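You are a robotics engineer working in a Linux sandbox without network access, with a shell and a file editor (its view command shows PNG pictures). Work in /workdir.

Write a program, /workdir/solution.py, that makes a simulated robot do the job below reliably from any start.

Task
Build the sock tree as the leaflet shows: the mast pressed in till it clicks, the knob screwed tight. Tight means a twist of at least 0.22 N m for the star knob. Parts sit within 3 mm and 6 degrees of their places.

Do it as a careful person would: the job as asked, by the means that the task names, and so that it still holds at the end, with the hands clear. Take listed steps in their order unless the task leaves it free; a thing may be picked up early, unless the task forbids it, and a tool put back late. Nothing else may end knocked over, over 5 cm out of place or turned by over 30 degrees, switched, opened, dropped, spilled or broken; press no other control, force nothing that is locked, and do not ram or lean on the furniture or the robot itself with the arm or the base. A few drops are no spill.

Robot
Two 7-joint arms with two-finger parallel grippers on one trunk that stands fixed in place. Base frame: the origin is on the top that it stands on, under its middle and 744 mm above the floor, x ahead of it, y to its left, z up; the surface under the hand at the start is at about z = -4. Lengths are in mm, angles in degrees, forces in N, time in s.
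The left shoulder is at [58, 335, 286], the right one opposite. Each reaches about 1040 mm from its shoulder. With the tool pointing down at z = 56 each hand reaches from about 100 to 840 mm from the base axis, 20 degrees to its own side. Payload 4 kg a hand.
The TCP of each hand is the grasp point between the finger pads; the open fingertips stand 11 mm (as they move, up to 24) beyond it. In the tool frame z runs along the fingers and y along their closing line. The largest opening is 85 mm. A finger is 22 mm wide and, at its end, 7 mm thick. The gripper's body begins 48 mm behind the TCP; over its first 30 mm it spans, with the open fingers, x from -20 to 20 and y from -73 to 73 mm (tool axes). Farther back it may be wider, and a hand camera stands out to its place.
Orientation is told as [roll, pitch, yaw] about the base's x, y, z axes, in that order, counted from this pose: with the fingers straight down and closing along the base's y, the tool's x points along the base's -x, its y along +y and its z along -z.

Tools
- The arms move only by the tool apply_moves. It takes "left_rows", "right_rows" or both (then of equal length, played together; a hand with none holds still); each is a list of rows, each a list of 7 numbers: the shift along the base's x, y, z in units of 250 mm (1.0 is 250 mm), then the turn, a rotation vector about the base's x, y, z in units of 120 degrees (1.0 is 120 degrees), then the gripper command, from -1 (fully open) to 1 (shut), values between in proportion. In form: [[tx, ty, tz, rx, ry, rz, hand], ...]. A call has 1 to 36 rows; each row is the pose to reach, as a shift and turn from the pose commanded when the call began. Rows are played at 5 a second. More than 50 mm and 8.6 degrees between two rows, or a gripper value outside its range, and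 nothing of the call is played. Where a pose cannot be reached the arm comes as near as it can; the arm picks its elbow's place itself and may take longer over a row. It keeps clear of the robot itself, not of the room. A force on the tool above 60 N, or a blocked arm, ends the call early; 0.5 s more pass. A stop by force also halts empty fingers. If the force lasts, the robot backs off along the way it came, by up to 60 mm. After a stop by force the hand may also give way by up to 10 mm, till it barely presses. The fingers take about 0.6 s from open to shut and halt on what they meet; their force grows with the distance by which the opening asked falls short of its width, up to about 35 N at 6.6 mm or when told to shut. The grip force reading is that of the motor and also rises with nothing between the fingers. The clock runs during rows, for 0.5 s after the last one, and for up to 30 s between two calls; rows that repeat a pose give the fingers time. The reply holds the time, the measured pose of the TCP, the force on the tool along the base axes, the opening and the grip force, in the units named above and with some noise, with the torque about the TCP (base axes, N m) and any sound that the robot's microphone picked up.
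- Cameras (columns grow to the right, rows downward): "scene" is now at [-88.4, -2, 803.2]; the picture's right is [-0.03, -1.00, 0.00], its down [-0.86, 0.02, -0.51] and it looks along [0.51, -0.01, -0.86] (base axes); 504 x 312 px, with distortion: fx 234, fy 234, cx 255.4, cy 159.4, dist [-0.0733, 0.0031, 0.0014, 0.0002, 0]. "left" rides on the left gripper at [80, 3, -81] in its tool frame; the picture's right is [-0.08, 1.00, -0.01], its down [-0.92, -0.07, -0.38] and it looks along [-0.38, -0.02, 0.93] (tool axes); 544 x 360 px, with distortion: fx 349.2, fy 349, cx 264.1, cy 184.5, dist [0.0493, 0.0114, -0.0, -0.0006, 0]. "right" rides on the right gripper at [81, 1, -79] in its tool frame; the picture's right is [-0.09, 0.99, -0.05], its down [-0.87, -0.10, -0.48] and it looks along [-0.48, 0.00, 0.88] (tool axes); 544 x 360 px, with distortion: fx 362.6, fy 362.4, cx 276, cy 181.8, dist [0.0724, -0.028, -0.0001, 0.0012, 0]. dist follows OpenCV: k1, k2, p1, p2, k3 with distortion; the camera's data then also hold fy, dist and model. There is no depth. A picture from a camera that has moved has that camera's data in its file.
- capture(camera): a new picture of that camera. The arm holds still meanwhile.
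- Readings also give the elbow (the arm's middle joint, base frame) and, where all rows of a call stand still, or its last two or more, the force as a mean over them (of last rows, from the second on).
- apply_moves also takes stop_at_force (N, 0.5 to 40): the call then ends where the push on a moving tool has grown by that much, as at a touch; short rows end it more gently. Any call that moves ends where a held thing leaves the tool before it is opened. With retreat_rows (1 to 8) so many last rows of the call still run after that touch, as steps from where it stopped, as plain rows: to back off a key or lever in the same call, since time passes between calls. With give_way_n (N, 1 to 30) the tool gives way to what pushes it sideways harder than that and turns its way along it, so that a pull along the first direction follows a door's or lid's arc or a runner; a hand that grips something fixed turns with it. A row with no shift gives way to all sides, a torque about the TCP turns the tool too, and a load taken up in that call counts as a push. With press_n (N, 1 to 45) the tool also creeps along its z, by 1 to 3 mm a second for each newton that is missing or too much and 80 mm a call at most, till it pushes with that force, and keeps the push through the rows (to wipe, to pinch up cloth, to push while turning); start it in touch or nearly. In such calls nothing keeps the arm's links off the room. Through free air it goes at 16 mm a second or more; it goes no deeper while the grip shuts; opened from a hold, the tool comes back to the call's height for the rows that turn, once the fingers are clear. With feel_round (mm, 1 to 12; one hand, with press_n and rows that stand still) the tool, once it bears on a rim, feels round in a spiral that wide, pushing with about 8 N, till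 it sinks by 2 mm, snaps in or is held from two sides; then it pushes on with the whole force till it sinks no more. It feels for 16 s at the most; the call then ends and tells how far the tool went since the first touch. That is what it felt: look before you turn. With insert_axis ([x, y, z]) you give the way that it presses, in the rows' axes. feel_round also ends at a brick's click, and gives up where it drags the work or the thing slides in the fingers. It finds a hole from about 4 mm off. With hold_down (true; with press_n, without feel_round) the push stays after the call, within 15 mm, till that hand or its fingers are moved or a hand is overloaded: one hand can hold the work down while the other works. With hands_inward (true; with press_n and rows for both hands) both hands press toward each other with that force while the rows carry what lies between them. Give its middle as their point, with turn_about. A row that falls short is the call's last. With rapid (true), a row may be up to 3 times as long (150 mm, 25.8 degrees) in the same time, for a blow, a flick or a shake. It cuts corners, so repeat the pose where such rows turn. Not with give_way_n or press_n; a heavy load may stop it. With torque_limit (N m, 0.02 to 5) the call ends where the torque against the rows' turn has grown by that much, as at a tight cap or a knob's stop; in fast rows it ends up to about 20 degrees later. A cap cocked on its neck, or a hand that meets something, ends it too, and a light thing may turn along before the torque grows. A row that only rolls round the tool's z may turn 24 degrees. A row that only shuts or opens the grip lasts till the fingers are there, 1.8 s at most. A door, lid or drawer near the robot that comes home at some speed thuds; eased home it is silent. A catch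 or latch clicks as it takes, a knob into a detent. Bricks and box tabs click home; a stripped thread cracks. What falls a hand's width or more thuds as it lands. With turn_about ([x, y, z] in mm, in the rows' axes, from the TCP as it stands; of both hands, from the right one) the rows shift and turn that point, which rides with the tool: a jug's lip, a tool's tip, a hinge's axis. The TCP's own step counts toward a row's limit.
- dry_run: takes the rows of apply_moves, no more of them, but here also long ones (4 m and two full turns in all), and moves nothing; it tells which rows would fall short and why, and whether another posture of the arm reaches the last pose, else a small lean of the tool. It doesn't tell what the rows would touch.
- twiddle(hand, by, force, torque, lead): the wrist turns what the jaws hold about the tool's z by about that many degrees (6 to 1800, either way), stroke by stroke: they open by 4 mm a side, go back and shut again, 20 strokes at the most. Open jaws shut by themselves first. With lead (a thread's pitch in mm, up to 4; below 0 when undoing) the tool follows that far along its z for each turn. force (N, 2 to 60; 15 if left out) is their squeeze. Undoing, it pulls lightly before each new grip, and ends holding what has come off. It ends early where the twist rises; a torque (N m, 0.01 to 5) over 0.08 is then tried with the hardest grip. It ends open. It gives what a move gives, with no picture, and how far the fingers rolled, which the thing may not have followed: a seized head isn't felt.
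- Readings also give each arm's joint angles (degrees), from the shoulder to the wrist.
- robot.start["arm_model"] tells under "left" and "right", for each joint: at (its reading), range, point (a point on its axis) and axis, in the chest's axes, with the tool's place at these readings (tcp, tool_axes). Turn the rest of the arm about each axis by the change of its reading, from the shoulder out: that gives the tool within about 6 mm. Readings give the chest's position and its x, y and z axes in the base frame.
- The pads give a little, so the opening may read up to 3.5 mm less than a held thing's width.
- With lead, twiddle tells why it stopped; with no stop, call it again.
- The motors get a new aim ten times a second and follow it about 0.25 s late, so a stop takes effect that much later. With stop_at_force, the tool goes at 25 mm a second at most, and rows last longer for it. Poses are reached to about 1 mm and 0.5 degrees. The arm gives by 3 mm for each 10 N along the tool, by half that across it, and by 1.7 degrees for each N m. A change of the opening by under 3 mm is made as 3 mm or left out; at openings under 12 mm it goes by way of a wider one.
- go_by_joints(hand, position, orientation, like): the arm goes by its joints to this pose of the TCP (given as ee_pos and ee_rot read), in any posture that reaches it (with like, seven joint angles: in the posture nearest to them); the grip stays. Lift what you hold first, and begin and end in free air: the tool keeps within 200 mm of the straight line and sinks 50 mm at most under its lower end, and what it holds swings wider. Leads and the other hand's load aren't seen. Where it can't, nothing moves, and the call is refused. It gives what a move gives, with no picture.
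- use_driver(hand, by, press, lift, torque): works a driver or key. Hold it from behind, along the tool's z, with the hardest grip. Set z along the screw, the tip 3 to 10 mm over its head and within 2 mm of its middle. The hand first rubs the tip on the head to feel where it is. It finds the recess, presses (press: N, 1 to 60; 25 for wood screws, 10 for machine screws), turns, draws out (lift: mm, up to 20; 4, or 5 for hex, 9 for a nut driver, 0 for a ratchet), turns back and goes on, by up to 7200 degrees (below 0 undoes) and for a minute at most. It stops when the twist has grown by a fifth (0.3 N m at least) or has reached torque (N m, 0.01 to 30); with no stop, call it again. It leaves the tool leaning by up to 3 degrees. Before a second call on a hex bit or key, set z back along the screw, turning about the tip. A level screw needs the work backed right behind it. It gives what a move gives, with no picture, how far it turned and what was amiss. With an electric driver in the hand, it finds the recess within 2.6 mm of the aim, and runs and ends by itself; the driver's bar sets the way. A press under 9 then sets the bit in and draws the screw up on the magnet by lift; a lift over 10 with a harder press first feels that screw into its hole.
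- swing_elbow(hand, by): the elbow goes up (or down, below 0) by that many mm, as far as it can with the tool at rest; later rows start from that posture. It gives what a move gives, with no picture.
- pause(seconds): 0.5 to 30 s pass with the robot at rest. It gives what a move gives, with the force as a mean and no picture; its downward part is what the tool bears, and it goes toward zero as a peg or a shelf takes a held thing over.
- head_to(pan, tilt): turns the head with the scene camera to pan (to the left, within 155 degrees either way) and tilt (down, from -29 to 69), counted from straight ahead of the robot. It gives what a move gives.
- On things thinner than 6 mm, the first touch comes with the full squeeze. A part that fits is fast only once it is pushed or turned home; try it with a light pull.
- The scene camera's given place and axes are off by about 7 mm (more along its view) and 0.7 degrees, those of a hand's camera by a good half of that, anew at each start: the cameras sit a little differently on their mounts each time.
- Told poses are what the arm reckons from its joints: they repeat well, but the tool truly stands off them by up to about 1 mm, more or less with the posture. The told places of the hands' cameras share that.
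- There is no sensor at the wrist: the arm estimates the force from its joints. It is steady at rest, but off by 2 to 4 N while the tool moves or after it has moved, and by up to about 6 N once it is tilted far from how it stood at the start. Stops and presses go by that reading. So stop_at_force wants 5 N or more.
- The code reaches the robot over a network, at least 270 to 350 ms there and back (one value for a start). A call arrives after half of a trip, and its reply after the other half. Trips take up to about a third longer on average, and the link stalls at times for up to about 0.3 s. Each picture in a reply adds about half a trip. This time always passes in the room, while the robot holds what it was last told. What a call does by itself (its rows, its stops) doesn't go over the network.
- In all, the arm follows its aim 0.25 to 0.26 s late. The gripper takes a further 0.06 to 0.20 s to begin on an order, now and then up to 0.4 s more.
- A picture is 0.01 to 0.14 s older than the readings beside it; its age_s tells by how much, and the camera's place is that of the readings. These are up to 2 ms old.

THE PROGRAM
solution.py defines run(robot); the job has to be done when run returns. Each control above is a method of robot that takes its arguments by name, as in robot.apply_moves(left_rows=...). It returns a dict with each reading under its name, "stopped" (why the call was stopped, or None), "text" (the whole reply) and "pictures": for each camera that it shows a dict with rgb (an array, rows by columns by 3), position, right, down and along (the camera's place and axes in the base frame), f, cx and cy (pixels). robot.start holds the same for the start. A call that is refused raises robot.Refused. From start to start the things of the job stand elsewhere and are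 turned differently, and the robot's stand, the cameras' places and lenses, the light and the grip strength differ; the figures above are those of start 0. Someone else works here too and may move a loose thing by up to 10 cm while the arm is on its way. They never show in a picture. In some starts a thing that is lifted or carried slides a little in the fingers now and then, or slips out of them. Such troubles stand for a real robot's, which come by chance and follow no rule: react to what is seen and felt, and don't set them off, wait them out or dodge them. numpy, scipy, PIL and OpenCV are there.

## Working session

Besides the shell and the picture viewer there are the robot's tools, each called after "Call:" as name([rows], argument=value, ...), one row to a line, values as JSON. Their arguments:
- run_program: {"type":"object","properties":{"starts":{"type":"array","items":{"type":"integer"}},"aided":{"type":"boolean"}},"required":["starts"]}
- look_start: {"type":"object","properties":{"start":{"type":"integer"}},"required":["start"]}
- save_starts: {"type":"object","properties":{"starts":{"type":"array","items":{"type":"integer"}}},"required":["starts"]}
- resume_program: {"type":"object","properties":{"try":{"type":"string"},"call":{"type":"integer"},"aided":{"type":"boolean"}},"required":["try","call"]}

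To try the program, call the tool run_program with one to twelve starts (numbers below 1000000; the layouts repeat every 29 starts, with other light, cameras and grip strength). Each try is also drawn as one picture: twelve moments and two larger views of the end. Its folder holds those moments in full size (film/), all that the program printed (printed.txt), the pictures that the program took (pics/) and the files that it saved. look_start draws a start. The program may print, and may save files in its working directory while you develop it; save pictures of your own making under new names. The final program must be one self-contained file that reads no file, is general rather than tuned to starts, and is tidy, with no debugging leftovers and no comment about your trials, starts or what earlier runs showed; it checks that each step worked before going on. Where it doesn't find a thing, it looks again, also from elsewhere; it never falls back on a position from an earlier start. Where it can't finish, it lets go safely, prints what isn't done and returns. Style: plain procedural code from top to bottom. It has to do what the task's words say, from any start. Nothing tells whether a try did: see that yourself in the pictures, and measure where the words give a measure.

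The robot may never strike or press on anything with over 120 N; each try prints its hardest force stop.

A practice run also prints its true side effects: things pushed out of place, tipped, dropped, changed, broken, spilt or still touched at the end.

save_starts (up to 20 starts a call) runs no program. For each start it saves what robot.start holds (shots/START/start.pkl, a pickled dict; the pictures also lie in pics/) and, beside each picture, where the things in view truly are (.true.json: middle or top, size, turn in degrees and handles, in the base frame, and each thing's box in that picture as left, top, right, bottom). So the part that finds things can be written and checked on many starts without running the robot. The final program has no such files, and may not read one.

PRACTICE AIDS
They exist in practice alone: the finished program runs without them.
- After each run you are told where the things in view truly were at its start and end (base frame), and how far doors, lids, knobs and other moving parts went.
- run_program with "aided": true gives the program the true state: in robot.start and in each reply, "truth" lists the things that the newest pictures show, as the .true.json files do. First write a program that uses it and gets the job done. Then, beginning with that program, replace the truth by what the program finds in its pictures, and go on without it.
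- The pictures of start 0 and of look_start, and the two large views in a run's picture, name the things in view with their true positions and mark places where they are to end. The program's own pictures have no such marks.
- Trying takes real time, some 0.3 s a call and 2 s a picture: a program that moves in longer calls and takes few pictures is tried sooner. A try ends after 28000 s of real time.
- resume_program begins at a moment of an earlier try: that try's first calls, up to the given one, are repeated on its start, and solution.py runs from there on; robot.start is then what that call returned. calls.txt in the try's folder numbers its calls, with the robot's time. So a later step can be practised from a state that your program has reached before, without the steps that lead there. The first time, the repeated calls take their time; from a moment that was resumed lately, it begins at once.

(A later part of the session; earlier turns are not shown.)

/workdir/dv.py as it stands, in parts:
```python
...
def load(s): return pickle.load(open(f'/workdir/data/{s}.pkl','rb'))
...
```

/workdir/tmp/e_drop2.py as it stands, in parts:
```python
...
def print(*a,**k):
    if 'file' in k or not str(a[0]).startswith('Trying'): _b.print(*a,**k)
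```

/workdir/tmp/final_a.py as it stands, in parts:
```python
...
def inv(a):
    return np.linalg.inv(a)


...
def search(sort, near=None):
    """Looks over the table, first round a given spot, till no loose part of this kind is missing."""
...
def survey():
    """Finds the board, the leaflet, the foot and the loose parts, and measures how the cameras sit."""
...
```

Call:
run_program(starts=[200,201,202,203,204,205,206,207,208,209,210,211], aided=false)

```text
start 200: the program ran to its end; ended at 1044 s after 376 calls; force stops 0; side effects: none; picture: runs/033_start200/film.png
truly, at the start (base frame, mm): square hub middle [574.0, 300.0, 16.0], turned -78.0 degrees; drying arm middle [669.0, -312.0, 10.0], turned 180.0 degrees; drying arm middle [492.0, -251.0, 26.0], turned 165.0 degrees; drying arm middle [638.0, -157.0, 10.0], turned -77.0 degrees; drying arm middle [620.0, -201.0, 22.0], turned 9.0 degrees; clamp disc middle [644.0, 225.0, 13.0], turned -99.0 degrees; wooden mast middle [603.0, 154.0, 20.0], turned -11.0 degrees; star knob middle [627.0, 326.0, 15.0], turned -71.0 degrees; sock tree foot middle [552.0, 0.0, 26.0], turned 79.0 degrees; sock tree leaflet middle [294.0, 5.0, 128.0], turned 79.0 degrees; sock tree board middle [579.0, -6.0, 9.0], turned 79.0 degrees
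truly, at the end (base frame, mm): square hub middle [552.0, 0.0, 203.0], turned -102.0 degrees; drying arm middle [634.0, -18.0, 218.0], turned -12.0 degrees; drying arm middle [534.0, -83.0, 218.0], turned -102.0 degrees; drying arm middle [570.0, 82.0, 218.0], turned 78.0 degrees; drying arm middle [469.0, 18.0, 218.0], turned 168.0 degrees; clamp disc middle [552.0, -1.0, 236.0], turned -111.0 degrees; wooden mast middle [552.0, 0.0, 137.0], turned 169.0 degrees; star knob middle [552.0, 0.0, 257.0], turned 105.0 degrees; jar sealer head middle [462.0, -783.0, 271.0], slid to 0.2 (shut 0.0, open 34.0); new plum jam jar middle [235.0, -694.0, 154.0], turned 147.0 degrees; jar sealer middle [419.0, -784.0, 218.0], turned 169.0 degrees; canning lid middle [95.0, -661.0, 210.0], turned 115.0 degrees
truly, parts that move: jar sealer head slides from 0 (shut) to 34 (open) mm: 0.2 at the start, 0.2 to 0.2 on the way, 0.2 at the end; jar sealer pump slides from 0 (shut) to 38 (open) mm: -0 at the start, -0 to -0 on the way, -0 at the end
Trying again: the mast has been moved.
The sock tree is built.

start 201: the program ran to its end; ended at 1088 s after 361 calls; force stops 0; side effects: none; picture: runs/033_start201/film.png
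truly, at the start (base frame, mm): square hub middle [363.0, 265.0, 14.0], turned -22.0 degrees; drying arm middle [690.0, -431.0, -1.0], turned 53.0 degrees; drying arm middle [682.0, -197.0, 26.0], turned -174.0 degrees; drying arm middle [732.0, -28.0, 8.0], turned 149.0 degrees; drying arm middle [644.0, -73.0, 8.0], turned 49.0 degrees; clamp disc middle [284.0, 167.0, 11.0], turned 117.0 degrees; wooden mast middle [440.0, 124.0, 20.0], turned -151.0 degrees; star knob middle [425.0, 304.0, 13.0], turned -130.0 degrees; sock tree leaflet middle [263.0, -179.0, 125.0], turned 115.0 degrees; sock tree foot middle [505.0, -25.0, 25.0], turned 124.0 degrees; sock tree board middle [530.0, -9.0, 8.0], turned 124.0 degrees
truly, at the end (base frame, mm): square hub middle [505.0, -25.0, 209.0], turned -56.0 degrees; drying arm middle [579.0, 23.0, 224.0], turned 34.0 degrees; drying arm middle [554.0, -98.0, 224.0], turned -56.0 degrees; drying arm middle [457.0, 48.0, 224.0], turned 124.0 degrees; drying arm middle [432.0, -74.0, 224.0], turned -146.0 degrees; clamp disc middle [505.0, -26.0, 244.0], turned 122.0 degrees; wooden mast middle [505.0, -25.0, 140.0], turned 33.0 degrees; star knob middle [505.0, -25.0, 265.0], turned -39.0 degrees; new plum jam jar middle [698.0, -708.0, 147.0], turned 175.0 degrees; canning lid middle [632.0, -804.0, 200.0], turned -145.0 degrees; empty can middle [564.0, -809.0, 152.0], turned -136.0 degrees; new apple sauce jar middle [632.0, -804.0, 147.0], turned -145.0 degrees; empty can middle [501.0, -850.0, 152.0], turned -176.0 degrees; sock tree leaflet middle [263.0, -179.0, 125.0], turned 115.0 degrees
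truly, parts that move: jar sealer head slides from 0 (shut) to 36 (open) mm: 0.2 at the start, 0.2 to 0.2 on the way, 0.2 at the end
The sock tree is built.

start 202: the program ran to its end; ended at 1108 s after 387 calls; force stops 0; side effects: none; picture: runs/033_start202/film.png
truly, at the start (base frame, mm): square hub middle [209.0, 122.0, 10.0], turned -157.0 degrees; drying arm middle [741.0, -293.0, -4.0], turned -159.0 degrees; drying arm middle [752.0, -82.0, -2.0], turned -136.0 degrees; drying arm middle [558.0, 67.0, 4.0], turned -83.0 degrees; drying arm middle [474.0, -139.0, 4.0], turned 22.0 degrees; clamp disc middle [319.0, 154.0, 7.0], turned 35.0 degrees; wooden mast middle [366.0, 114.0, 16.0], turned -146.0 degrees; star knob middle [358.0, 298.0, 9.0], turned 16.0 degrees; sock tree leaflet middle [232.0, -188.0, 123.0], turned 127.0 degrees; sock tree foot middle [440.0, -31.0, 20.0], turned 127.0 degrees; sock tree board middle [463.0, -13.0, 5.0], turned 127.0 degrees
truly, at the end (base frame, mm): square hub middle [440.0, -30.0, 186.0], turned -144.0 degrees; drying arm middle [487.0, -94.0, 200.0], turned -54.0 degrees; drying arm middle [504.0, 17.0, 200.0], turned 36.0 degrees; drying arm middle [393.0, 34.0, 200.0], turned 126.0 degrees; drying arm middle [376.0, -77.0, 200.0], turned -144.0 degrees; clamp disc middle [441.0, -30.0, 218.0], turned 38.0 degrees; wooden mast middle [440.0, -30.0, 124.0], turned 36.0 degrees; star knob middle [440.0, -30.0, 237.0], turned 27.0 degrees; canning lid middle [618.0, -767.0, 206.0], turned -153.0 degrees; new plum jam jar middle [698.0, -707.0, 149.0], turned -153.0 degrees; new apple sauce jar middle [618.0, -767.0, 149.0], turned -153.0 degrees; empty can middle [544.0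, -810.0, 154.0], turned -133.0 degrees; empty can middle [484.0, -855.0, 154.0], turned -173.0 degrees
truly, parts that move: jar sealer head slides from 0 (shut) to 36 (open) mm: 0.2 at the start, 0.2 to 0.2 on the way, 0.2 at the end
Trying again: the knob cannot be made out in the fingers.
The sock tree is built.

start 203: the program ran to its end; ended at 1927 s after 841 calls; force stops 0; side effects: pb knob on the floor; picture: runs/033_start203/film.png
truly, at the start (base frame, mm): square hub middle [191.0, 72.0, 17.0], turned 134.0 degrees; drying arm middle [778.0, -155.0, 14.0], turned -8.0 degrees; drying arm middle [672.0, -101.0, 29.0], turned -119.0 degrees; drying arm middle [586.0, -52.0, 11.0], turned 58.0 degrees; drying arm middle [612.0, -83.0, 29.0], turned 50.0 degrees; clamp disc middle [109.0, 105.0, 14.0], turned -104.0 degrees; wooden mast middle [324.0, 105.0, 23.0], turned -126.0 degrees; star knob middle [256.0, 240.0, 16.0], turned -41.0 degrees; sock tree leaflet middle [249.0, -208.0, 129.0], turned 140.0 degrees; sock tree board middle [460.0, 17.0, 11.0], turned 147.0 degrees; sock tree foot middle [445.0, -7.0, 27.0], turned 147.0 degrees
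truly, at the end (base frame, mm): 
Trying again: the arm lies otherwise in the fingers than planned.
Trying again: the arm did not come between the fingers.
Trying again: the arm did not come between the fingers.
Trying again: the knob slipped out.
Trying again: the knob is not to be found.
Trying again: the knob is not to be found.
Trying again: the knob is not to be found.
Trying again: the knob is not to be found.
Trying again: the knob is not to be found.
Trying again: the knob is not to be found.
Stopped: the knob is not to be found. Not done: fit knob, screw the knob tight.

start 204: the program ran to its end; ended at 1108 s after 391 calls; force stops 0; side effects: none; picture: runs/033_start204/film.png
truly, at the start (base frame, mm): square hub middle [394.0, 295.0, 14.0], turned -139.0 degrees; drying arm middle [404.0, -355.0, 25.0], turned -161.0 degrees; drying arm middle [438.0, -238.0, 8.0], turned -89.0 degrees; drying arm middle [534.0, -424.0, 1.0], turned -179.0 degrees; drying arm middle [524.0, -302.0, 8.0], turned 71.0 degrees; clamp disc middle [351.0, 193.0, 11.0], turned -70.0 degrees; wooden mast middle [455.0, 129.0, 19.0], turned 173.0 degrees; star knob middle [305.0, 313.0, 5.0], turned 68.0 degrees; sock tree foot middle [411.0, -34.0, 24.0], turned 85.0 degrees; sock tree board middle [440.0, -37.0, 8.0], turned 85.0 degrees; sock tree leaflet middle [166.0, 23.0, 126.0], turned 83.0 degrees
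truly, at the end (base frame, mm): square hub middle [411.0, -34.0, 191.0], turned -95.0 degrees; drying arm middle [419.0, 46.0, 204.0], turned 84.0 degrees; drying arm middle [491.0, -42.0, 204.0], turned -6.0 degrees; drying arm middle [403.0, -113.0, 204.0], turned -96.0 degrees; drying arm middle [332.0, -25.0, 204.0], turned 174.0 degrees; clamp disc middle [411.0, -34.0, 222.0], turned -83.0 degrees; wooden mast middle [411.0, -34.0, 128.0], turned -96.0 degrees; star knob middle [411.0, -34.0, 241.0], turned 104.0 degrees; jar sealer head middle [379.0, -802.0, 291.0], slid to 0.3 (shut 0.0, open 38.0); jar sealer middle [330.0, -803.0, 231.0], turned 170.0 degrees
truly, parts that move: jar sealer head slides from 0 (shut) to 38 (open) mm: 0.3 at the start, 0.3 to 0.3 on the way, 0.3 at the end; jar sealer pump slides from 0 (shut) to 42 (open) mm: -0 at the start, -0 to -0 on the way, -0 at the end
Trying again: the arm slipped out.
Trying again: the disc slipped out.
The sock tree is built.

start 205: the program ran to its end; ended at 1030 s after 372 calls; force stops 0; side effects: none; picture: runs/033_start205/film.png
truly, at the start (base frame, mm): square hub middle [62.0, 76.0, 13.0], turned -128.0 degrees; drying arm middle [671.0, -390.0, -1.0], turned 121.0 degrees; drying arm middle [593.0, 15.0, 7.0], turned -148.0 degrees; drying arm middle [640.0, -82.0, 24.0], turned -111.0 degrees; drying arm middle [541.0, -89.0, 25.0], turned -133.0 degrees; clamp disc middle [177.0, 241.0, 10.0], turned 88.0 degrees; wooden mast middle [254.0, 85.0, 17.0], turned 57.0 degrees; star knob middle [240.0, 158.0, 12.0], turned 83.0 degrees; sock tree foot middle [376.0, -27.0, 22.0], turned 147.0 degrees; sock tree leaflet middle [221.0, -222.0,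 126.0], turned 148.0 degrees; sock tree board middle [391.0, -4.0, 8.0], turned 147.0 degrees
truly, at the end (base frame, mm): square hub middle [376.0, -27.0, 185.0], turned 146.0 degrees; drying arm middle [420.0, 37.0, 199.0], turned 56.0 degrees; drying arm middle [312.0, 17.0, 199.0], turned 146.0 degrees; drying arm middle [441.0, -71.0, 199.0], turned -34.0 degrees; drying arm middle [333.0, -91.0, 199.0], turned -124.0 degrees; clamp disc middle [376.0, -27.0, 216.0], turned 56.0 degrees; wooden mast middle [376.0, -27.0, 124.0], turned -123.0 degrees; star knob middle [376.0, -27.0, 235.0], turned -123.0 degrees; canning lid middle [814.0, -635.0, 207.0], turned -160.0 degrees; empty can middle [741.0, -725.0, 159.0], turned -113.0 degrees; new apple sauce jar middle [814.0, -635.0, 151.0], turned -160.0 degrees; empty can middle [700.0, -788.0, 159.0], turned -153.0 degrees; canning lid middle [880.0, -532.0, 207.0], turned -148.0 degrees; sock tree leaflet middle [221.0, -222.0, 126.0], turned 148.0 degrees
The sock tree is built.

start 206: the program ran to its end; ended at 1096 s after 385 calls; force stops 0; side effects: none; picture: runs/033_start206/film.png
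truly, at the start (base frame, mm): square hub middle [373.0, 193.0, 12.0], turned -103.0 degrees; drying arm middle [434.0, -435.0, 6.0], turned -155.0 degrees; drying arm middle [528.0, -394.0, 6.0], turned 106.0 degrees; drying arm middle [426.0, -260.0, 13.0], turned 87.0 degrees; drying arm middle [524.0, -267.0, 6.0], turned 136.0 degrees; clamp disc middle [458.0, 178.0, 9.0], turned -37.0 degrees; wooden mast middle [477.0, 82.0, 17.0], turned 73.0 degrees; star knob middle [610.0, 185.0, 11.0], turned -171.0 degrees; sock tree foot middle [418.0, -84.0, 22.0], turned 78.0 degrees; sock tree board middle [445.0, -90.0, 6.0], turned 78.0 degrees; sock tree leaflet middle [166.0, -26.0, 124.0], turned 81.0 degrees
truly, at the end (base frame, mm): square hub middle [419.0, -84.0, 195.0], turned -101.0 degrees; drying arm middle [435.0, -3.0, 210.0], turned 79.0 degrees; drying arm middle [500.0, -101.0, 210.0], turned -11.0 degrees; drying arm middle [338.0, -67.0, 210.0], turned 169.0 degrees; drying arm middle [402.0, -165.0, 210.0], turned -101.0 degrees; clamp disc middle [419.0, -84.0, 228.0], turned -50.0 degrees; wooden mast middle [419.0, -84.0, 130.0], turned -11.0 degrees; star knob middle [418.0, -84.0, 248.0], turned -106.0 degrees
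truly, parts that move: jar sealer head slides from 0 (shut) to 34 (open) mm: 0.2 at the start, 0.2 to 0.2 on the way, 0.2 at the end
The sock tree is built.

start 207: the program ran to its end; ended at 1124 s after 390 calls; force stops 0; side effects: none; picture: runs/033_start207/film.png
truly, at the start (base frame, mm): square hub middle [346.0, 267.0, 19.0], turned -30.0 degrees; drying arm middle [745.0, -307.0, 10.0], turned 80.0 degrees; drying arm middle [668.0, -330.0, 17.0], turned -74.0 degrees; drying arm middle [598.0, -20.0, 13.0], turned 153.0 degrees; drying arm middle [750.0, -82.0, 4.0], turned -161.0 degrees; clamp disc middle [243.0, 136.0, 16.0], turned -42.0 degrees; wooden mast middle [359.0, 107.0, 25.0], turned -146.0 degrees; star knob middle [154.0, 184.0, 18.0], turned 173.0 degrees; sock tree leaflet middle [239.0, -204.0, 131.0], turned 129.0 degrees; sock tree foot middle [441.0, -41.0, 31.0], turned 129.0 degrees; sock tree board middle [465.0, -22.0, 13.0], turned 129.0 degrees
truly, at the end (base frame, mm): square hub middle [442.0, -41.0, 219.0], turned -51.0 degrees; drying arm middle [512.0, 16.0, 235.0], turned 39.0 degrees; drying arm middle [372.0, -97.0, 235.0], turned -141.0 degrees; drying arm middle [498.0, -111.0, 235.0], turned -51.0 degrees; drying arm middle [386.0, 29.0, 235.0], turned 129.0 degrees; clamp disc middle [441.0, -41.0, 254.0], turned -36.0 degrees; wooden mast middle [442.0, -41.0, 148.0], turned 39.0 degrees; star knob middle [442.0, -41.0, 276.0], turned 29.0 degrees; canning lid middle [644.0, -770.0, 212.0], turned -151.0 degrees; new apple sauce jar middle [644.0, -770.0, 156.0], turned -151.0 degrees; empty can middle [572.0, -816.0, 162.0], turned -131.0 degrees; new plum jam jar middle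 [753.0, -701.0, 156.0], turned -139.0 degrees; empty can middle [514.0, -863.0, 162.0], turned -171.0 degrees; sock tree leaflet middle [239.0, -204.0, 131.0], turned 129.0 degrees
truly, parts that move: jar sealer head slides from 0 (shut) to 34 (open) mm: 0.2 at the start, 0.2 to 0.2 on the way, 0.2 at the end; jar sealer pump slides from 0 (shut) to 38 (open) mm: -0 at the start, -0 to -0 on the way, -0 at the end
Trying again: the arm slipped out.
Trying again: the arm did not come between the fingers.
Trying again: the arm did not come between the fingers.
The sock tree is built.

start 208: the program ran to its end; ended at 1221 s after 409 calls; force stops 0; side effects: none; picture: runs/033_start208/film.png
truly, at the start (base frame, mm): square hub middle [314.0, 222.0, 14.0], turned 171.0 degrees; drying arm middle [606.0, 9.0, 9.0], turned 106.0 degrees; drying arm middle [447.0, -265.0, 26.0], turned 128.0 degrees; drying arm middle [494.0, -178.0, 26.0], turned -17.0 degrees; drying arm middle [644.0, -60.0, 3.0], turned 98.0 degrees; clamp disc middle [402.0, 291.0, 11.0], turned -122.0 degrees; wooden mast middle [460.0, 171.0, 19.0], turned 4.0 degrees; star knob middle [538.0, 324.0, 13.0], turned 12.0 degrees; sock tree foot middle [448.0, -8.0, 24.0], turned 93.0 degrees; sock tree board middle [476.0, -7.0, 9.0], turned 93.0 degrees; sock tree leaflet middle [184.0, 6.0, 127.0], turned 94.0 degrees
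truly, at the end (base frame, mm): square hub middle [448.0, -8.0, 189.0], turned -175.0 degrees; drying arm middle [440.0, 70.0, 203.0], turned 95.0 degrees; drying arm middle [454.0, -87.0, 203.0], turned -86.0 degrees; drying arm middle [369.0, -15.0, 203.0], turned -175.0 degrees; drying arm middle [526.0, -2.0, 203.0], turned 5.0 degrees; clamp disc middle [447.0, -8.0, 220.0], turned -118.0 degrees; wooden mast middle [447.0, -8.0, 127.0], turned -86.0 degrees; star knob middle [447.0, -8.0, 239.0], turned -105.0 degrees; canning lid middle [287.0, -714.0, 208.0], turned 173.0 degrees; jar sealer head middle [549.0, -790.0, 268.0], slid to 0.2 (shut 0.0, open 33.0); new plum jam jar middle [287.0, -714.0, 152.0], turned 173.0 degrees; jar sealer pump middle [444.0, -824.0, 239.0], slid to -0.0 (shut 0.0, open 37.0); jar sealer middle [508.0, -801.0, 215.0], turned -177.0 degrees; canning lid middle [187.0, -720.0, 208.0], turned 173.0 degrees; new apple sauce jar middle [187.0, -720.0, 152.0], turned 173.0 degrees
truly, parts that move: jar sealer pump slides from 0 (shut) to 37 (open) mm: -0 at the start, -0 to -0 on the way, -0 at the end; jar sealer head slides from 0 (shut) to 33 (open) mm: 0.2 at the start, 0.2 to 0.2 on the way, 0.2 at the end
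Trying again: the arm slipped out.
Trying again: the knob slipped out.
The sock tree is built.

start 209: the program ran to its end; ended at 1136 s after 388 calls; force stops 0; side effects: none; picture: runs/033_start209/film.png
truly, at the start (base frame, mm): square hub middle [244.0, 118.0, 15.0], turned -143.0 degrees; drying arm middle [764.0, -126.0, 10.0], turned 168.0 degrees; drying arm middle [755.0, -253.0, 8.0], turned -18.0 degrees; drying arm middle [486.0, 152.0, 10.0], turned -72.0 degrees; drying arm middle [587.0, -177.0, 27.0], turned -133.0 degrees; clamp disc middle [194.0, 36.0, 12.0], turned -139.0 degrees; wooden mast middle [321.0, 73.0, 20.0], turned 52.0 degrees; star knob middle [308.0, 181.0, 14.0], turned 11.0 degrees; sock tree leaflet middle [229.0, -209.0, 128.0], turned 138.0 degrees; sock tree foot middle [449.0, -51.0, 25.0], turned 141.0 degrees; sock tree board middle [468.0, -29.0, 10.0], turned 141.0 degrees
truly, at the end (base frame, mm): square hub middle [450.0, -51.0, 188.0], turned -130.0 degrees; drying arm middle [500.0, 8.0, 201.0], turned 49.0 degrees; drying arm middle [509.0, -102.0, 201.0], turned -41.0 degrees; drying arm middle [391.0, -1.0, 201.0], turned 139.0 degrees; drying arm middle [399.0, -110.0, 201.0], turned -131.0 degrees; clamp disc middle [450.0, -51.0, 219.0], turned -147.0 degrees; wooden mast middle [450.0, -51.0, 127.0], turned 50.0 degrees; star knob middle [450.0, -51.0, 237.0], turned -152.0 degrees; empty can middle [734.0, -784.0, 157.0], turned -119.0 degrees; canning lid middle [859.0, -647.0, 198.0], turned -139.0 degrees; sock tree leaflet middle [229.0, -209.0, 128.0], turned 138.0 degrees; new apple sauce jar middle [796.0, -725.0, 148.0], turned -139.0 degrees
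Trying again: the hub slipped out.
The sock tree is built.

start 210: the program ran to its end; ended at 1208 s after 406 calls; force stops 0; side effects: none; picture: runs/033_start210/film.png
truly, at the start (base frame, mm): square hub middle [765.0, -190.0, 12.0], turned 7.0 degrees; drying arm middle [174.0, -180.0, 6.0], turned 7.0 degrees; drying arm middle [267.0, -331.0, 6.0], turned 95.0 degrees; drying arm middle [357.0, -253.0, 6.0], turned 170.0 degrees; drying arm middle [329.0, -343.0, 3.0], turned 89.0 degrees; clamp disc middle [777.0, 8.0, 9.0], turned -142.0 degrees; wooden mast middle [659.0, -110.0, 18.0], turned 97.0 degrees; star knob middle [678.0, 57.0, 8.0], turned -165.0 degrees; sock tree leaflet middle [528.0, 163.0, 124.0], turned 4.0 degrees; sock tree foot middle [500.0, -120.0, 23.0], turned 7.0 degrees; sock tree board middle [503.0, -149.0, 6.0], turned 7.0 degrees
truly, at the end (base frame, mm): square hub middle [500.0, -120.0, 207.0], turned 97.0 degrees; drying arm middle [413.0, -130.0, 222.0], turned -173.0 degrees; drying arm middle [587.0, -109.0, 222.0], turned 7.0 degrees; drying arm middle [490.0, -33.0, 222.0], turned 97.0 degrees; drying arm middle [510.0, -207.0, 222.0], turned -83.0 degrees; clamp disc middle [500.0, -120.0, 242.0], turned -138.0 degrees; wooden mast middle [500.0, -120.0, 138.0], turned -83.0 degrees; star knob middle [500.0, -120.0, 263.0], turned 26.0 degrees; orange t-shirt middle [339.0, 621.0, 23.0], its own corners (two of the hem, then the upper outer ends) [[329.0, 638.0, 12.0], [326.0, 617.0, -8.0], [402.0, 610.0, -8.0], [239.0, 584.0, -2.0]], the middle of its top edge [343.0, 559.0, -8.0], 19% lying open; sock tree leaflet middle [528.0, 163.0, 124.0], turned 4.0 degrees
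Trying again: the disc has been moved.
The sock tree is built.

start 211: the program ran to its end; ended at 1078 s after 357 calls; force stops 0; side effects: none; picture: runs/033_start211/film.png
truly, at the start (base frame, mm): square hub middle [332.0, 285.0, 12.0], turned -13.0 degrees; drying arm middle [649.0, -367.0, 10.0], turned -62.0 degrees; drying arm middle [603.0, -251.0, 25.0], turned -9.0 degrees; drying arm middle [681.0, -21.0, 7.0], turned 98.0 degrees; drying arm middle [578.0, -127.0, 7.0], turned 66.0 degrees; clamp disc middle [482.0, 310.0, 10.0], turned -14.0 degrees; wooden mast middle [496.0, 154.0, 19.0], turned -175.0 degrees; star knob middle [608.0, 275.0, 12.0], turned 85.0 degrees; sock tree foot middle [501.0, -6.0, 24.0], turned 97.0 degrees; sock tree board middle [530.0, -2.0, 7.0], turned 97.0 degrees; sock tree leaflet middle [206.0, -22.0, 125.0], turned 97.0 degrees
truly, at the end (base frame, mm): square hub middle [501.0, -6.0, 204.0], turned 6.0 degrees; drying arm middle [510.0, -92.0, 219.0], turned -84.0 degrees; drying arm middle [587.0, 3.0, 219.0], turned 6.0 degrees; drying arm middle [492.0, 80.0, 219.0], turned 96.0 degrees; drying arm middle [416.0, -15.0, 219.0], turned -174.0 degrees; clamp disc middle [501.0, -6.0, 238.0], turned -10.0 degrees; wooden mast middle [501.0, -6.0, 136.0], turned -84.0 degrees; star knob middle [501.0, -6.0, 259.0], turned 103.0 degrees; canning lid middle [377.0, -694.0, 195.0], turned -175.0 degrees; new plum jam jar middle [377.0, -694.0, 144.0], turned -175.0 degrees; canning lid middle [287.0, -732.0, 195.0], turned 177.0 degrees; jar sealer head middle [656.0, -778.0, 282.0], slid to 0.2 (shut 0.0, open 37.0); jar sealer pump middle [544.0, -822.0, 251.0], slid to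 -0.0 (shut 0.0, open 41.0); new apple sauce jar middle [287.0, -732.0, 144.0], turned 177.0 degrees; jar sealer middle [612.0, -793.0, 224.0], turned -173.0 degrees; empty can middle [202.0, -733.0, 155.0], turned -163.0 degrees
truly, parts that move: jar sealer head slides from 0 (shut) to 37 (open) mm: 0.2 at the start, 0.2 to 0.2 on the way, 0.2 at the end; jar sealer pump slides from 0 (shut) to 41 (open) mm: -0 at the start, -0 to -0 on the way, -0 at the end
Trying again: the hub has been moved.
The sock tree is built.
```

View /workdir/runs/033_start203/film.png

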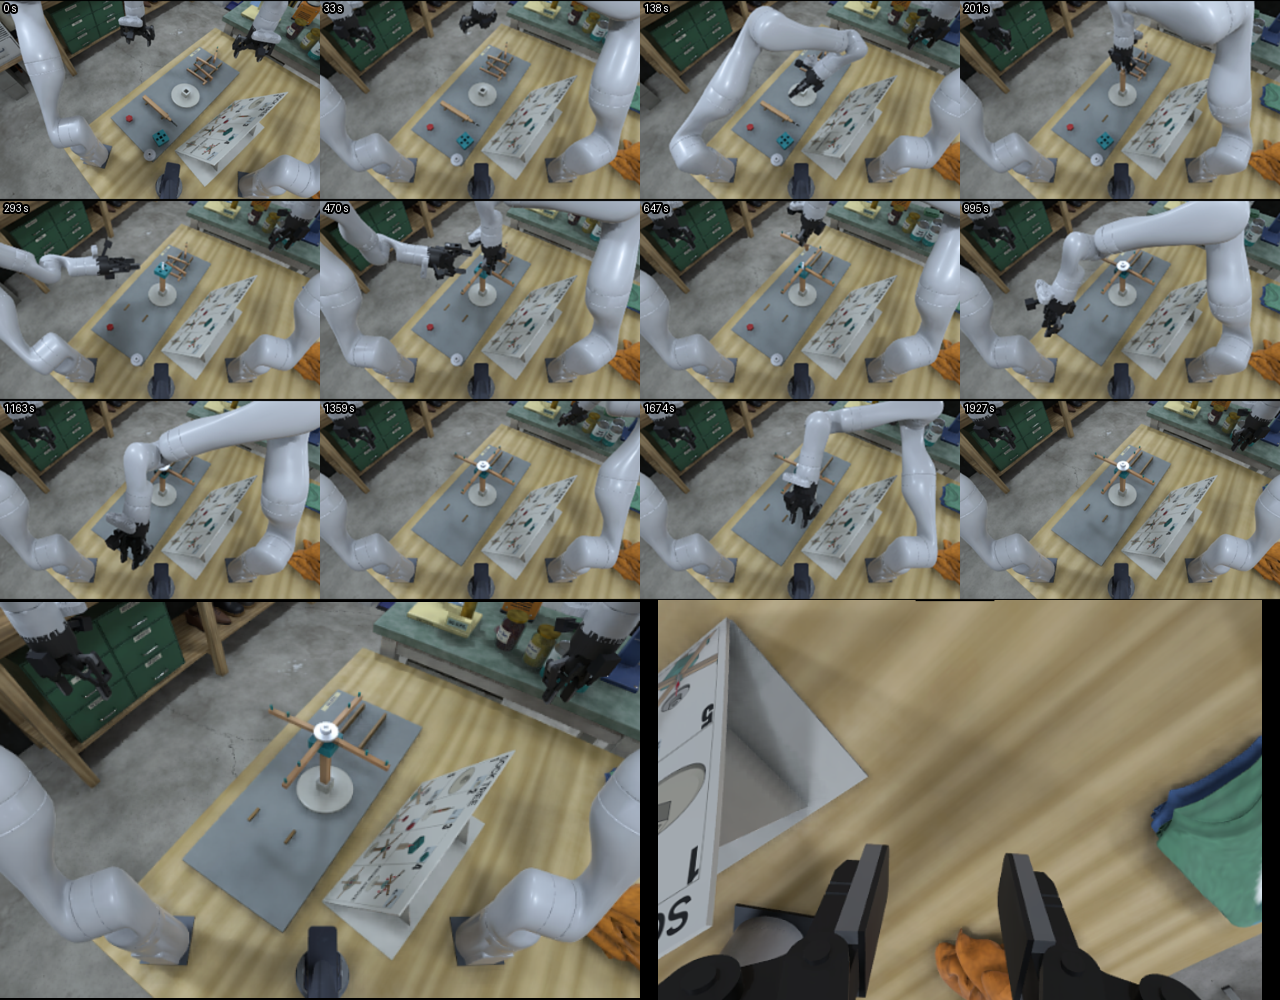

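```bash
cd /workdir && ls runs/033_start203 runs/033_start203/film; ls runs/033_start203/pics | wc -l; ls runs/033_start203/pics | head -8; grep -n -i "thud\|left the\|slip" runs/033_start203/calls.txt | cut -c1-400 | head; sed -n 380,384p runs/033_start203/calls.txt | cut -c1-400
```

```text
runs/033_start203:
calls.txt
film
film.png
pics
printed.txt
solution.py

runs/033_start203/film:
00_0s.png
01_33s.png
02_138s.png
03_201s.png
04_293s.png
05_470s.png
06_647s.png
07_995s.png
08_1163s.png
09_1359s.png
10_1674s.png
11_1927s.png
728
000_left.json
000_left.png
000_right.json
000_right.png
000_scene.json
000_scene.png
006_scene.json
006_scene.png
380 921.2 s capture
381 924.5 s apply_moves
382 924.9 s capture
383 927.6 s apply_moves
384 927.9 s capture
```

```bash
cd /workdir && sed -n 340,375p runs/033_start203/calls.txt | tr '\n' ';'; echo; cat > tmp/t20.py <<'E'
import json,glob,numpy as np
for f in sorted(glob.glob('runs/033_start203/pics/*.json')):
    n=int(f.split('/')[-1].split('_')[0])
    if 340<=n<=375:
        d=json.load(open(f)); print(f.split('/')[-1],np.round(d['position']),np.round(d['along'],2))
E
./py tmp/t20.py; cat dev_tail.py | head -150
```

```text
340 820.4 s apply_moves;341 820.8 s capture;342 825.9 s apply_moves;343 828.8 s apply_moves;344 829.1 s capture;345 834.7 s apply_moves;346 835.0 s capture;347 840.2 s apply_moves;348 845.1 s apply_moves;349 845.4 s capture;350 849.4 s apply_moves;351 849.8 s capture;352 854.2 s apply_moves;353 857.5 s apply_moves;354 857.8 s capture;355 861.6 s apply_moves;356 862.0 s capture;357 866.7 s apply_moves;358 867.1 s capture;359 871.6 s apply_moves;360 872.0 s capture;361 876.0 s apply_moves;362 876.3 s capture;363 882.1 s apply_moves;364 882.5 s capture;365 886.2 s apply_moves;366 886.5 s capture;367 892.4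 s apply_moves;368 892.8 s capture;369 895.9 s apply_moves;370 898.7 s apply_moves;371 899.1 s capture;372 906.6 s apply_moves;373 907.0 s capture;374 912.1 s apply_moves;375 915.4 s apply_moves;
340_left.json [542. 157. 366.] [-0.43 -0.71 -0.56]
341_right.json [447.  71. 379.] [ 0.04 -0.46 -0.88]
342_left.json [542. 157. 366.] [-0.43 -0.71 -0.56]
345_right.json [446.  72. 367.] [ 0.05 -0.48 -0.88]
346_left.json [542. 156. 366.] [-0.43 -0.71 -0.56]
350_right.json [446.  72. 335.] [ 0.05 -0.47 -0.88]
351_left.json [542. 156. 366.] [-0.43 -0.71 -0.56]
355_left.json [542. 156. 366.] [-0.43 -0.71 -0.56]
356_right.json [445.  73. 388.] [ 0.05 -0.48 -0.88]
359_right.json [258. 239. 233.] [ 0.03 -0.06 -1.  ]
361_right.json [359. 238. 206.] [-0.47 -0.07 -0.88]
364_right.json [306. 302. 166.] [-0.26 -0.4  -0.88]
371_right.json [375. 117. 368.] [ 0.03 -0.06 -1.  ]
373_right.json [366. 158. 367.] [ 0.03 -0.07 -1.  ]

# ================= dev harness
import pickle as _pk, time as _tm, zlib as _zl, base64 as _b64, traceback as _tb
np.set_printoptions(suppress=True,precision=1,linewidth=200)
_LOG=open('log.txt','w'); _N={'call':0,'view':0,'depth':0}
def log(*a):
    print(f"[{_N['call']} t{RIG.get('t',0):.0f}]"+' '*_N['depth'],*a,file=_LOG,flush=True)
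def _f(a):
    if isinstance(a,np.ndarray) and a.shape==(4,4): return f"<{a[:3,3].round(1)} z{(a[:3,2]*100).round().astype(int)} x{(a[:3,0]*100).round().astype(int)}>"
    if isinstance(a,np.ndarray): return str(a) if a.size<8 else f'arr{a.shape}'
    if isinstance(a,dict): return f"view{a.get('n')}" if 'rgb' in a else '{..}'
    if isinstance(a,(list,tuple)): return '['+', '.join(map(_f,a))+']' if len(a)<7 else f'list{len(a)}'
    if isinstance(a,(float,np.floating)): return f'{a:.2f}'
    return str(a)
class _Robot:
    def __init__(s,r): s.r=r; s.start=r.start; s.Refused=r.Refused
    def __getattr__(s,n):
        def f(**k):
            _N['call']+=1
            try: r=getattr(s.r,n)(**k)
            except s.r.Refused as e: log('REFUSED',n,e); raise
            o={a:b for a,b in k.items() if 'rows' not in a}
            if n!='capture' and (o or r.get('stopped') or 'sound' in r.get('text','').lower()):
                hs=[h for h in HANDS if h+'_rows' in k or k.get('hand')==h]
                extra={a:b for a,b in r.items() if a not in s.start and a!='truth' and 'allow a turn' not in a and 'stopped in' not in a and 'so far' not in a}
                log('>',n,o,'STOP:',r.get('stopped'),extra or '',*[(r[h+'_ee_pos'],'F',r[h+'_wrist_force'],'M',r[h+'_moment'],'w',r[h+'_opening']) for h in hs])
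                if n=='twiddle' or 'feel_round' in k: log('  ',[l for l in r['text'].split('\n') if not l.startswith(('left_','right_','chest','head','t:'))])
            if 'truth' in r: _N['truth']=r['truth']
            return r
        return f
_snap=snap
def snap(camera):
    v=_snap(camera); _N['view']+=1; v['n']=_N['view']
    d={k:x for k,x in v.items() if k!='image'}; d['rgb']=cv2.imencode('.png',v['rgb'])[1]
    _pk.dump(dict(view=d,state=_state(),truth=_N.get('truth')),open(f"v{v['n']:03d}.pkl",'wb')); return v
def _state():
    return dict(LENS={h:dict(l,rgb=np.zeros(l['rgb'].shape[:2]+(0,))) for h,l in LENS.items()},TOLD=TOLD,MOUNT=MOUNT,JAWS=JAWS,HELD=HELD,SITE=SITE,PLACE=PLACE,BUILT=BUILT,HEARD=HEARD,TRAIL=TRAIL,
                RIG={k:v for k,v in RIG.items() if k not in('robot','pictures','truth','text')},_N={k:v for k,v in _N.items() if k in('call','view')})
def checkpoint(tag):
    _pk.dump(_state(),open(f"state_{_N['call']}.pkl",'wb')); log('CHECKPOINT',tag,_N['call'])
def _wrap(name,mark=False):
    if name not in globals(): return
    fn=globals()[name]
    def g(*a,**k):
        if mark: checkpoint(name)
        pos=_LOG.tell(); head=name+'('+', '.join([_f(x) for x in a]+[f'{n}={_f(x)}' for n,x in k.items()])+')'
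        if name not in _QUIET: log(head); _N['depth']+=1
        t0=_tm.process_time()
        try: r=fn(*a,**k)
        except Trouble as e:
            if not getattr(e,'seen',0): e.seen=1; log('TROUBLE',e); checkpoint('trouble')
            raise
        finally:
            if name not in _QUIET: _N['depth']-=1
        dt=_tm.process_time()-t0
        if name=='travel':
            if not r: log('TRAVEL FAILED',head,joints_of(a[0]),RIG['stopped']); checkpoint('travel')
        elif name in _QUIET: log(head,'->',_f(r),f'{dt:.0f}s' if dt>3 else '')
        elif r is not None: log('->',_f(r))
        return r
    globals()[name]=g
_QUIET='travel detect rough_foot fit_leaflet calibrate look see_held see_tree unmoved ends_borne astray'.split()
for _n in _QUIET+'search update_places locate grasp lower let_go look_on check_built'.split(): _wrap(_n)
for _n in 'survey build hand_over put_down insert press_mast screw_knob check_tree'.split(): _wrap(_n,True)
def tr(n):
    return [(t['centre'],t['yaw'],t.get('tilt')) for t in _N.get('truth') or [] if n in t['name']]
_see_held=see_held
def see_held(hand,views):
    s0=HELD[hand]['seat']; r=_see_held(hand,views); s1=HELD[hand]['seat']; n=HELD[hand]['name']; c=centre(n,tool_pose(hand)@s1)
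    log('   seat',_f(_N['score']),'d',carry(s1,HELD[hand]['spot'])-carry(s0,HELD[hand]['spot']),turn_between(s0,s1),'c',c,min(tr(kind(n)),key=lambda t:norm(t[0]-c),default='')); return r
_see_tree=see_tree
def see_tree(names,near,*a):
    f0=PLACE['foot']; r=_see_tree(names,near,*a); log('   tree',_f(_N['score']),'d',carry(PLACE['foot']@inv(f0),near)-near,turn_between(f0,PLACE['foot'])[2:]); return r
_fit=fit
def fit(*a,**k):
    r=_fit(*a,**k); _N['score']=r[1]; return r
_sip=seen_in_place
def seen_in_place(*a):
    r=_sip(*a); log('   inplace',a[0],_f(_N['score']),r is not None); return r
_pick=pick
def pick(name,options):
    log('options',len(options),[(_f(o[0]),o[1],_f(o[2]['spot']),_f(o[2]['fitting'])) for o in options[:3]]); checkpoint('pick'); return _pick(name,options)
_set_jaws=set_jaws
def set_jaws(hand,opening):
    _set_jaws(hand,opening)
    if opening==0: log('shut',opening_of(hand),RIG[hand+'_grip_force'],RIG[hand+'_wrist_force'])
_run=globals().get('run')
def run(robot):
    robot=_Robot(robot); t0=_tm.time()
    if _RESUME:
        st=_pk.loads(_zl.decompress(_b64.b64decode(_RESUME)))
        for k,v in st.items(): (globals()[k].extend if k in('BUILT','HEARD') else globals()[k].update)(v)
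        RIG['robot']=robot
        globals()['wake']=lambda r:None
        skip=[len(BUILT)+clicked()]; _p=persist
        def _persist(*a):
            skip[0]-=1
            if skip[0]<0: return _p(*a)
        globals()['persist']=_persist
    try: globals().get('experiment',_run)(robot)
    except Exception: log(_tb.format_exc()); checkpoint('crash'); print(_tb.format_exc()[-120:])
    checkpoint('end'); print(f"calls {_N['call']} views {_N['view']} cpu {_tm.process_time():.0f} t {RIG['t']}")
```

```bash
cd /workdir && cat dv.py | head -40; cat > tmp/t21.py <<'E'
import glob,re,pickle,numpy as np,os
np.set_printoptions(suppress=True,precision=0)
n=0
for f in sorted(glob.glob('runs/*/log.txt')):
    L=open(f).read().split('\n'); d=os.path.dirname(f)
    if any('survey()' in l for l in L[:5]): n+=1
    for i,l in enumerate(L):
        m=re.match(r'\[(\d+) t\d+\] +TROUBLE the (\w+) slipped out',l)
        if m:
            try: st=pickle.load(open(f'{d}/state_{m[1]}.pkl','rb'))
            except Exception as e: print(d,'nostate'); continue
            lost=st['SITE'].get('lost at'); B=np.linalg.inv(st['SITE']['board'])
            g=[x for x in L[i:] if re.search(r'unmoved\('+m[2],x)]
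            prev=[x for x in L[:i] if re.search(r' (grasp|hand_over|insert|put_down|lower|let_go)\(',x)][-1]
            p=None
            if g:
                p=np.array([float(v) for v in re.search(r'<\[([^\]]*)\]',g[0])[1].split()])
            c=lambda q:(B@np.r_[q,1])[:3]
            print(d[5:],m[2],'lost',None if lost is None else c(lost),'found',None if p is None else c(p),re.sub(' +',' ',prev)[:32],l[:12])
print(n)
E
./py tmp/t21.py
```

```text
import pickle,cv2,numpy as np
def load(s): return pickle.load(open(f'/workdir/data/{s}.pkl','rb'))
def grid(ims,cols,out='tmp/a.png',sc=1):
    ims=[cv2.resize(i,None,fx=sc,fy=sc,interpolation=cv2.INTER_AREA) if sc!=1 else i for i in ims]
    while len(ims)%cols: ims.append(ims[0]*0)
    cv2.imwrite('/workdir/'+out,np.vstack([np.hstack(ims[i:i+cols]) for i in range(0,len(ims),cols)]))
def bgr(c): return c['rgb'][:,:,::-1].copy()
STARTS=[0,1,2,4,7,8,11,13,14,16,17,19,20,22,24]
import glob,time
def source(parts='abcd'):
    s=''.join(open(f).read() for f in sorted(glob.glob('/workdir/src/*.py')) if f.split('/')[-1][0] in parts)
    return s
exec(compile(source('abcdefgh'),'solution','exec'))
def mkview(c):
    h=c['hand']; v=dict(c,camera=h,own=np.zeros((0,4,4)),eye=frame(c['position'],c['along'],c['right']))
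    if h!='scene':
        v['tool']=v['eye']@inv(TOLD[h]); v['own']=v['tool']@finger_boxes(c['opening'])
    return develop(v)
def tru(D,n): return [t for t in D['start']['truth'] if n in t['name']]
def setup(s):
    D=load(s); RIG.update(D['start']); SITE.clear(); PLACE.clear(); SITE.update(gain={},scale=1.0,fixed={},screens=np.zeros((0,4,4)))
    for h in HANDS:
        M=[inv(c['tool'])@frame(c['position'],c['along'],c['right']) for c in D['foot']+D['close'] if c['hand']==h]
        c=D['start']['pictures'][h]; TOLD[h]=MOUNT[h]=inv(tool_pose(h))@frame(c['position'],c['along'],c['right']); D['M'+h]=M
    return D
def draw(v,items,sc=1,crop=None,blockers=()):
    im=bgr(v); im=cv2.convertScaleAbs(im,alpha=min(2,130/np.median(im))); im=cv2.resize(im,None,fx=sc,fy=sc,interpolation=cv2.INTER_CUBIC); allp=[]
    for form,at in items:
        i,px,n,o=visible_edges(form,at,v); allp.append(px)
        for p,oo in zip(px,o):
            q=tuple(np.round(((p+.5)*sc-.5)*16).astype(int)); cv2.circle(im,q,12 if sc>1 else 4,(255,0,255) if oo else (0,200,0),-1,cv2.LINE_AA,4)
    if crop:
        p=np.concatenate(allp); c=(p.min(0)+p.max(0))/2*sc if len(p) else (0,0)
        im=cv2.getRectSubPix(im,crop,(float(int(c[0]))+.5,float(int(c[1]))+.5))
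    return im
def calib(D):
    f=tru(D,'foot')[0]; F=pose([*f['centre'][:2],f['foot_top_z'][0]],Z*f['yaw']); SITE['scale']=f['size'][0]/150
    V=[mkview(c) for c in D['foot']+D['survey']]
    for h in HANDS:
        px=[]Traceback (most recent call last):
  File "/workdir/tmp/t21.py", line 17, in <module>
    p=np.array([float(v) for v in re.search(r'<\[([^\]]*)\]',g[0])[1].split()])
                                  ~~~~~~~~~~~~~~~~~~~~~~~~~~~~~~~~^^^
TypeError: 'NoneType' object is not subscriptable
```

```bash
cd /workdir && sed -i "s/g=\[x for x in L\[i:\] if re.search(r'unmoved\\\\('+m\[2\],x)\]/g=[x for x in L[i:] if re.search(r' grasp\\\\(\\\\w+, '+m[2],x)]/" tmp/t21.py && grep "g=\[" tmp/t21.py && ./py tmp/t21.py
```

```text
            g=[x for x in L[i:] if re.search(r' grasp\(\w+, '+m[2],x)]
018_start1 arm lost [218.  49. 122.] found [305.  29.  47.] [168 t397] hand_over(right, list [169 t401]  
019_start14 mast lost [-181.    1.   84.] found [-154.  -45.   34.] [46 t144] grasp(left, mast, {..} [50 t154]  T
019_start15 hub lost [-312.   87.  224.] found [-319.   84.   26.] [99 t254] grasp(left, hub, {..}, [103 t264]  
019_start15 arm lost [113. -10. 271.] found [246.  56.  46.] [156 t387] let_go(left) [161 t406]  
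019_start15 arm lost [121.  21. 158.] found [122.  55.  28.] [271 t655] hand_over(left, list2 [272 t687]  
019_start18 hub lost [-216. -114.  181.] found [-216. -115.   25.] [86 t232] grasp(right, hub, {..} [90 t242]  T
019_start18 arm lost [ 70.  51. 306.] found [-117.   15.   26.] [136 t350] hand_over(right, list [137 t358]  
019_start9 mast lost [-162.   11.   54.] found [-170.  -83.   31.] [45 t135] grasp(left, mast, {..} [48 t142]  T
020_start26 arm lost [314.  41. 170.] found [169.  95.  27.] [134 t325] grasp(right, arm 3, { [138 t334]  
020_start27 mast lost [-161.   -2.   62.] found [-150.   39.   30.] [46 t130] grasp(left, mast, {..} [49 t138]  T
021_start25 mast lost [-69. -23. 179.] found [-143. -113.   27.] [53 t147] grasp(left, mast, {..} [60 t162]  T
021_start25 mast lost [-97.  66. 194.] found [ 8. 34. 42.] [73 t188] hand_over(left, list10 [76 t198]   
021_start25 hub lost [  1. -28. 268.] found None [148 t364] lower(right, <[448. - [151 t369]  
021_start25 arm lost [-16.  86.  28.] found [270.  37.  48.] [163 t395] grasp(right, arm 1, { [169 t405]  
021_start25 arm lost [-84.  16. 353.] found [334. -15.  26.] [220 t516] let_go(right) [226 t529]  
021_start29 arm lost [-67. -48. 283.] found [-113.  -32.   26.] [247 t575] insert(right, 0, view [249 t578]  
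021_start29 arm lost [-156.  -21.  238.] found [-107.   29.   27.] [271 t624] hand_over(right, list [274 t629]  
021_start29 arm lost [-127.   67.  220.] found [-105.   29.   29.] [289 t666] hand_over(right, list [292 t672]  
021_start29 arm lost [-77.  30. 284.] found [-113.   30.   26.] [317 t742] let_go(right) [323 t758]  
021_start31 arm lost [ 323. -179.  127.] found [ 362. -188.   17.] [259 t612] hand_over(right, list [260 t617]  
021_start33 arm lost [167.  72. 161.] found [346. -27.  30.] [170 t392] grasp(right, arm 1, { [177 t405]  
021_start33 arm lost [216. -17. 189.] found [291. -48.  47.] [245 t554] let_go(right) [252 t566]  
021_start38 hub lost [-219. -118.  280.] found [-237. -125.   25.] [106 t262] grasp(right, hub, {.. [112 t276]  
021_start38 arm lost [173.  45. 141.] found [231.  50.  47.] [195 t480] hand_over(right, list [198 t485]  
021_start38 arm lost [ 166. -114.  288.] found [367.  79.  26.] [249 t595] let_go(right) [256 t610]  
021_start38 arm lost [292.  21. 158.] found [289.   2.  43.] [268 t638] hand_over(right, list [271 t645]  
021_start38 arm lost [ 138. -164.  237.] found [  86. -157.   25.] [342 t809] let_go(left) [349 t824]  
021_start44 hub lost [-89.  28. 268.] found [-104.   36.   26.] [110 t272] grasp(left, hub, {..} [116 t287]  
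021_start44 hub lost [  1. -29. 230.] found None [146 t353] lower(right, <[464.4  [149 t359]  
021_start50 hub lost [-13. -28. 271.] found None [97 t244] insert(left, 3, view36 [100 t249]  
021_start65 arm lost [162.  72. 206.] found [187. 123.  32.] [176 t657] hand_over(left, list4 [179 t663]  
021_start65 arm lost [198. 171.  21.] found [213.  79.  27.] [186 t678] grasp(left, arm 2, {. [192 t688]  
021_start65 arm lost [-48. 140. 331.] found [183. 127.  31.] [203 t712] hand_over(left, list4 [204 t719]  
021_start65 arm lost [-13.  59. 330.] found None [316 t995] let_go(left) [323 t1010] 
022_start32 arm lost [145. 105. 123.] found [252. 130.  26.] [224 t574] hand_over(right, list [226 t578]  
022_start32 arm lost [283. 141. 199.] found [128.  96.  26.] [237 t611] hand_over(right, list [239 t615]  
022_start32 knob lost [-132.    1.  283.] found [-168.   23.   27.] [435 t1026] grasp(left, knob, {. [440 t1039] 
022_start33 knob lost [-223.  -73.  305.] found [-188.   63.   32.] [373 t819] grasp(right, knob, {. [378 t831]  
022_start34 arm lost [ 46. -29. 274.] found [287. -23.  46.] [247 t587] insert(left, 1, view9 [260 t608]  
022_start65 mast lost [-160.  -19.   57.] found [ -79. -128.   27.] [46 t149] grasp(right, mast, {.. [51 t158]  T
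022_start65 arm lost [141.   9. 287.] found [282.  -5.  26.] [284 t729] let_go(left) [290 t746]  
022_start65 arm lost [ 24. -21.  42.] found [ 49. -67.  37.] [403 t1087] grasp(left, arm 3, { [408 t1096] 
026_start35 hub lost [-90.   4. 267.] found [-242.   40.   37.] [97 t248] grasp(right, hub, {..} [104 t264]  
026_start35 hub lost [-110.   36.   47.] found [-130.   41.   25.] [131 t323] put_down(left, uprigh [133 t333]  
026_start35 arm lost [110.  30. 151.] found [135.  31.  26.] [267 t643] let_go(right) [274 t656]  
026_start35 arm lost [107.  30. 224.] found [130.  44.  29.] [342 t812] let_go(right) [349 t825]  
026_start35 arm lost [100.  28.  58.] found [129.  43.  30.] [360 t853] grasp(left, arm 4, {. [365 t862]  
026_start35 disc lost [-74. -69. 266.] found [-87. -82.  38.] [422 t996] grasp(right, disc, {. [429 t1011] 
026_start35 knob lost [-84.  26. 268.] found [-111.  -39.   31.] [479 t1149] grasp(right, knob, { [486 t1164] 
026_start39 hub lost [-71. -80. 266.] found [-99. -98.  25.] [102 t257] grasp(left, hub, {..} [109 t274]  
026_start39 arm lost [ 66. -72. 267.] found [ 89. -76.  27.] [231 t553] let_go(right) [239 t571]  
026_start39 arm lost [ 86. -65. 258.] found [ 97. -57.  26.] [307 t739] let_go(right) [315 t757]  
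026_start39 arm lost [ 83. -17.  45.] found [102. -58.  26.] [327 t793] grasp(left, arm 3, {. [332 t802]  
026_start39 disc lost [-77. -31. 264.] found [ -94. -185.   28.] [389 t953] grasp(left, disc, {.. [396 t969]  
026_start39 knob lost [-83.  -8. 265.] found [-87.   3.  29.] [448 t1098] grasp(left, knob, {. [455 t1116] 
026_start40 hub lost [-90. -14. 265.] found [-110.   -5.   29.] [88 t232] grasp(left, hub, {..}, [95 t249]  T
026_start40 arm lost [100. -20. 271.] found [140.  26.  34.] [229 t577] let_go(right) [236 t590]  
026_start41 hub lost [-57. -88. 280.] found [-133. -165.   23.] [113 t292] grasp(right, hub, {.. [120 t308]  
026_start41 arm lost [ 99. -52. 281.] found [130. -52.  30.] [283 t672] let_go(right) [290 t684]  
026_start41 disc lost [-79. -53. 279.] found [-95.  34.  34.] [347 t835] grasp(right, disc, {. [354 t851]  
026_start41 knob lost [-76. -29. 280.] found [-130.   24.   33.] [402 t967] grasp(left, knob, {.. [409 t984]  
026_start43 hub lost [-127.  -64.  295.] found [-119.  -44.   29.] [87 t241] grasp(right, hub, {..} [94 t257]  T
026_start43 arm lost [ 50.  14. 295.] found [86. 80. 26.] [216 t549] let_go(right) [223 t566]  
026_start43 arm lost [ 66. -62. 307.] found [ 95. -77.  26.] [290 t721] let_go(right) [297 t739]  
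026_start43 disc lost [-97. -63. 304.] found [-105.  -71.   35.] [355 t892] grasp(right, disc, {. [362 t909]  
026_start43 knob lost [-86.  23. 293.] found [-88.  24.  31.] [413 t1045] grasp(right, knob, { [420 t1062] 
026_start45 hub lost [-97.  19. 289.] found [-173.    6.   25.] [89 t242] grasp(right, hub, {..} [96 t259]  T
026_start45 arm lost [ 85. -11. 268.] found [105.  42.  26.] [272 t671] let_go(right) [280 t686]  
026_start45 disc lost [-75. -28. 287.] found None [336 t819] grasp(right, disc, {. [343 t836]  
026_start46 hub lost [-119.  -38.  170.] found [-97. -36.  33.] [100 t257] grasp(left, hub, {..} [107 t271]  
026_start46 arm lost [ 40.  46. 317.] found [93. 15. 26.] [197 t490] let_go(left) [202 t500]  
026_start46 arm lost [125. -52. 257.] found [ 90. -43.  46.] [260 t630] grasp(right, arm 1, { [268 t646]  
026_start46 arm lost [ 91.  32. 348.] found None [323 t763] let_go(right) [331 t781]  
026_start47 hub lost [-107.  -58.  281.] found [-101.  -56.   30.] [102 t259] grasp(right, hub, {.. [109 t275]  
026_start47 arm lost [100.  12. 233.] found [139.  16.  27.] [257 t628] let_go(right) [264 t640]  
026_start47 arm lost [113.  22. 336.] found [238.  77.  25.] [333 t809] let_go(right) [340 t826]  
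026_start47 disc lost [-104.   -1.  281.] found [-108.   -3.   30.] [396 t959] grasp(left, disc, {.. [403 t975]  
026_start47 knob lost [-97. -56. 282.] found [-111. -118.   33.] [460 t1124] grasp(left, knob, {. [467 t1142] 
032_start120 arm lost [362. -40. 183.] found [385. -26.  22.] [225 t546] grasp(right, arm 2, { [231 t558]  
93
```

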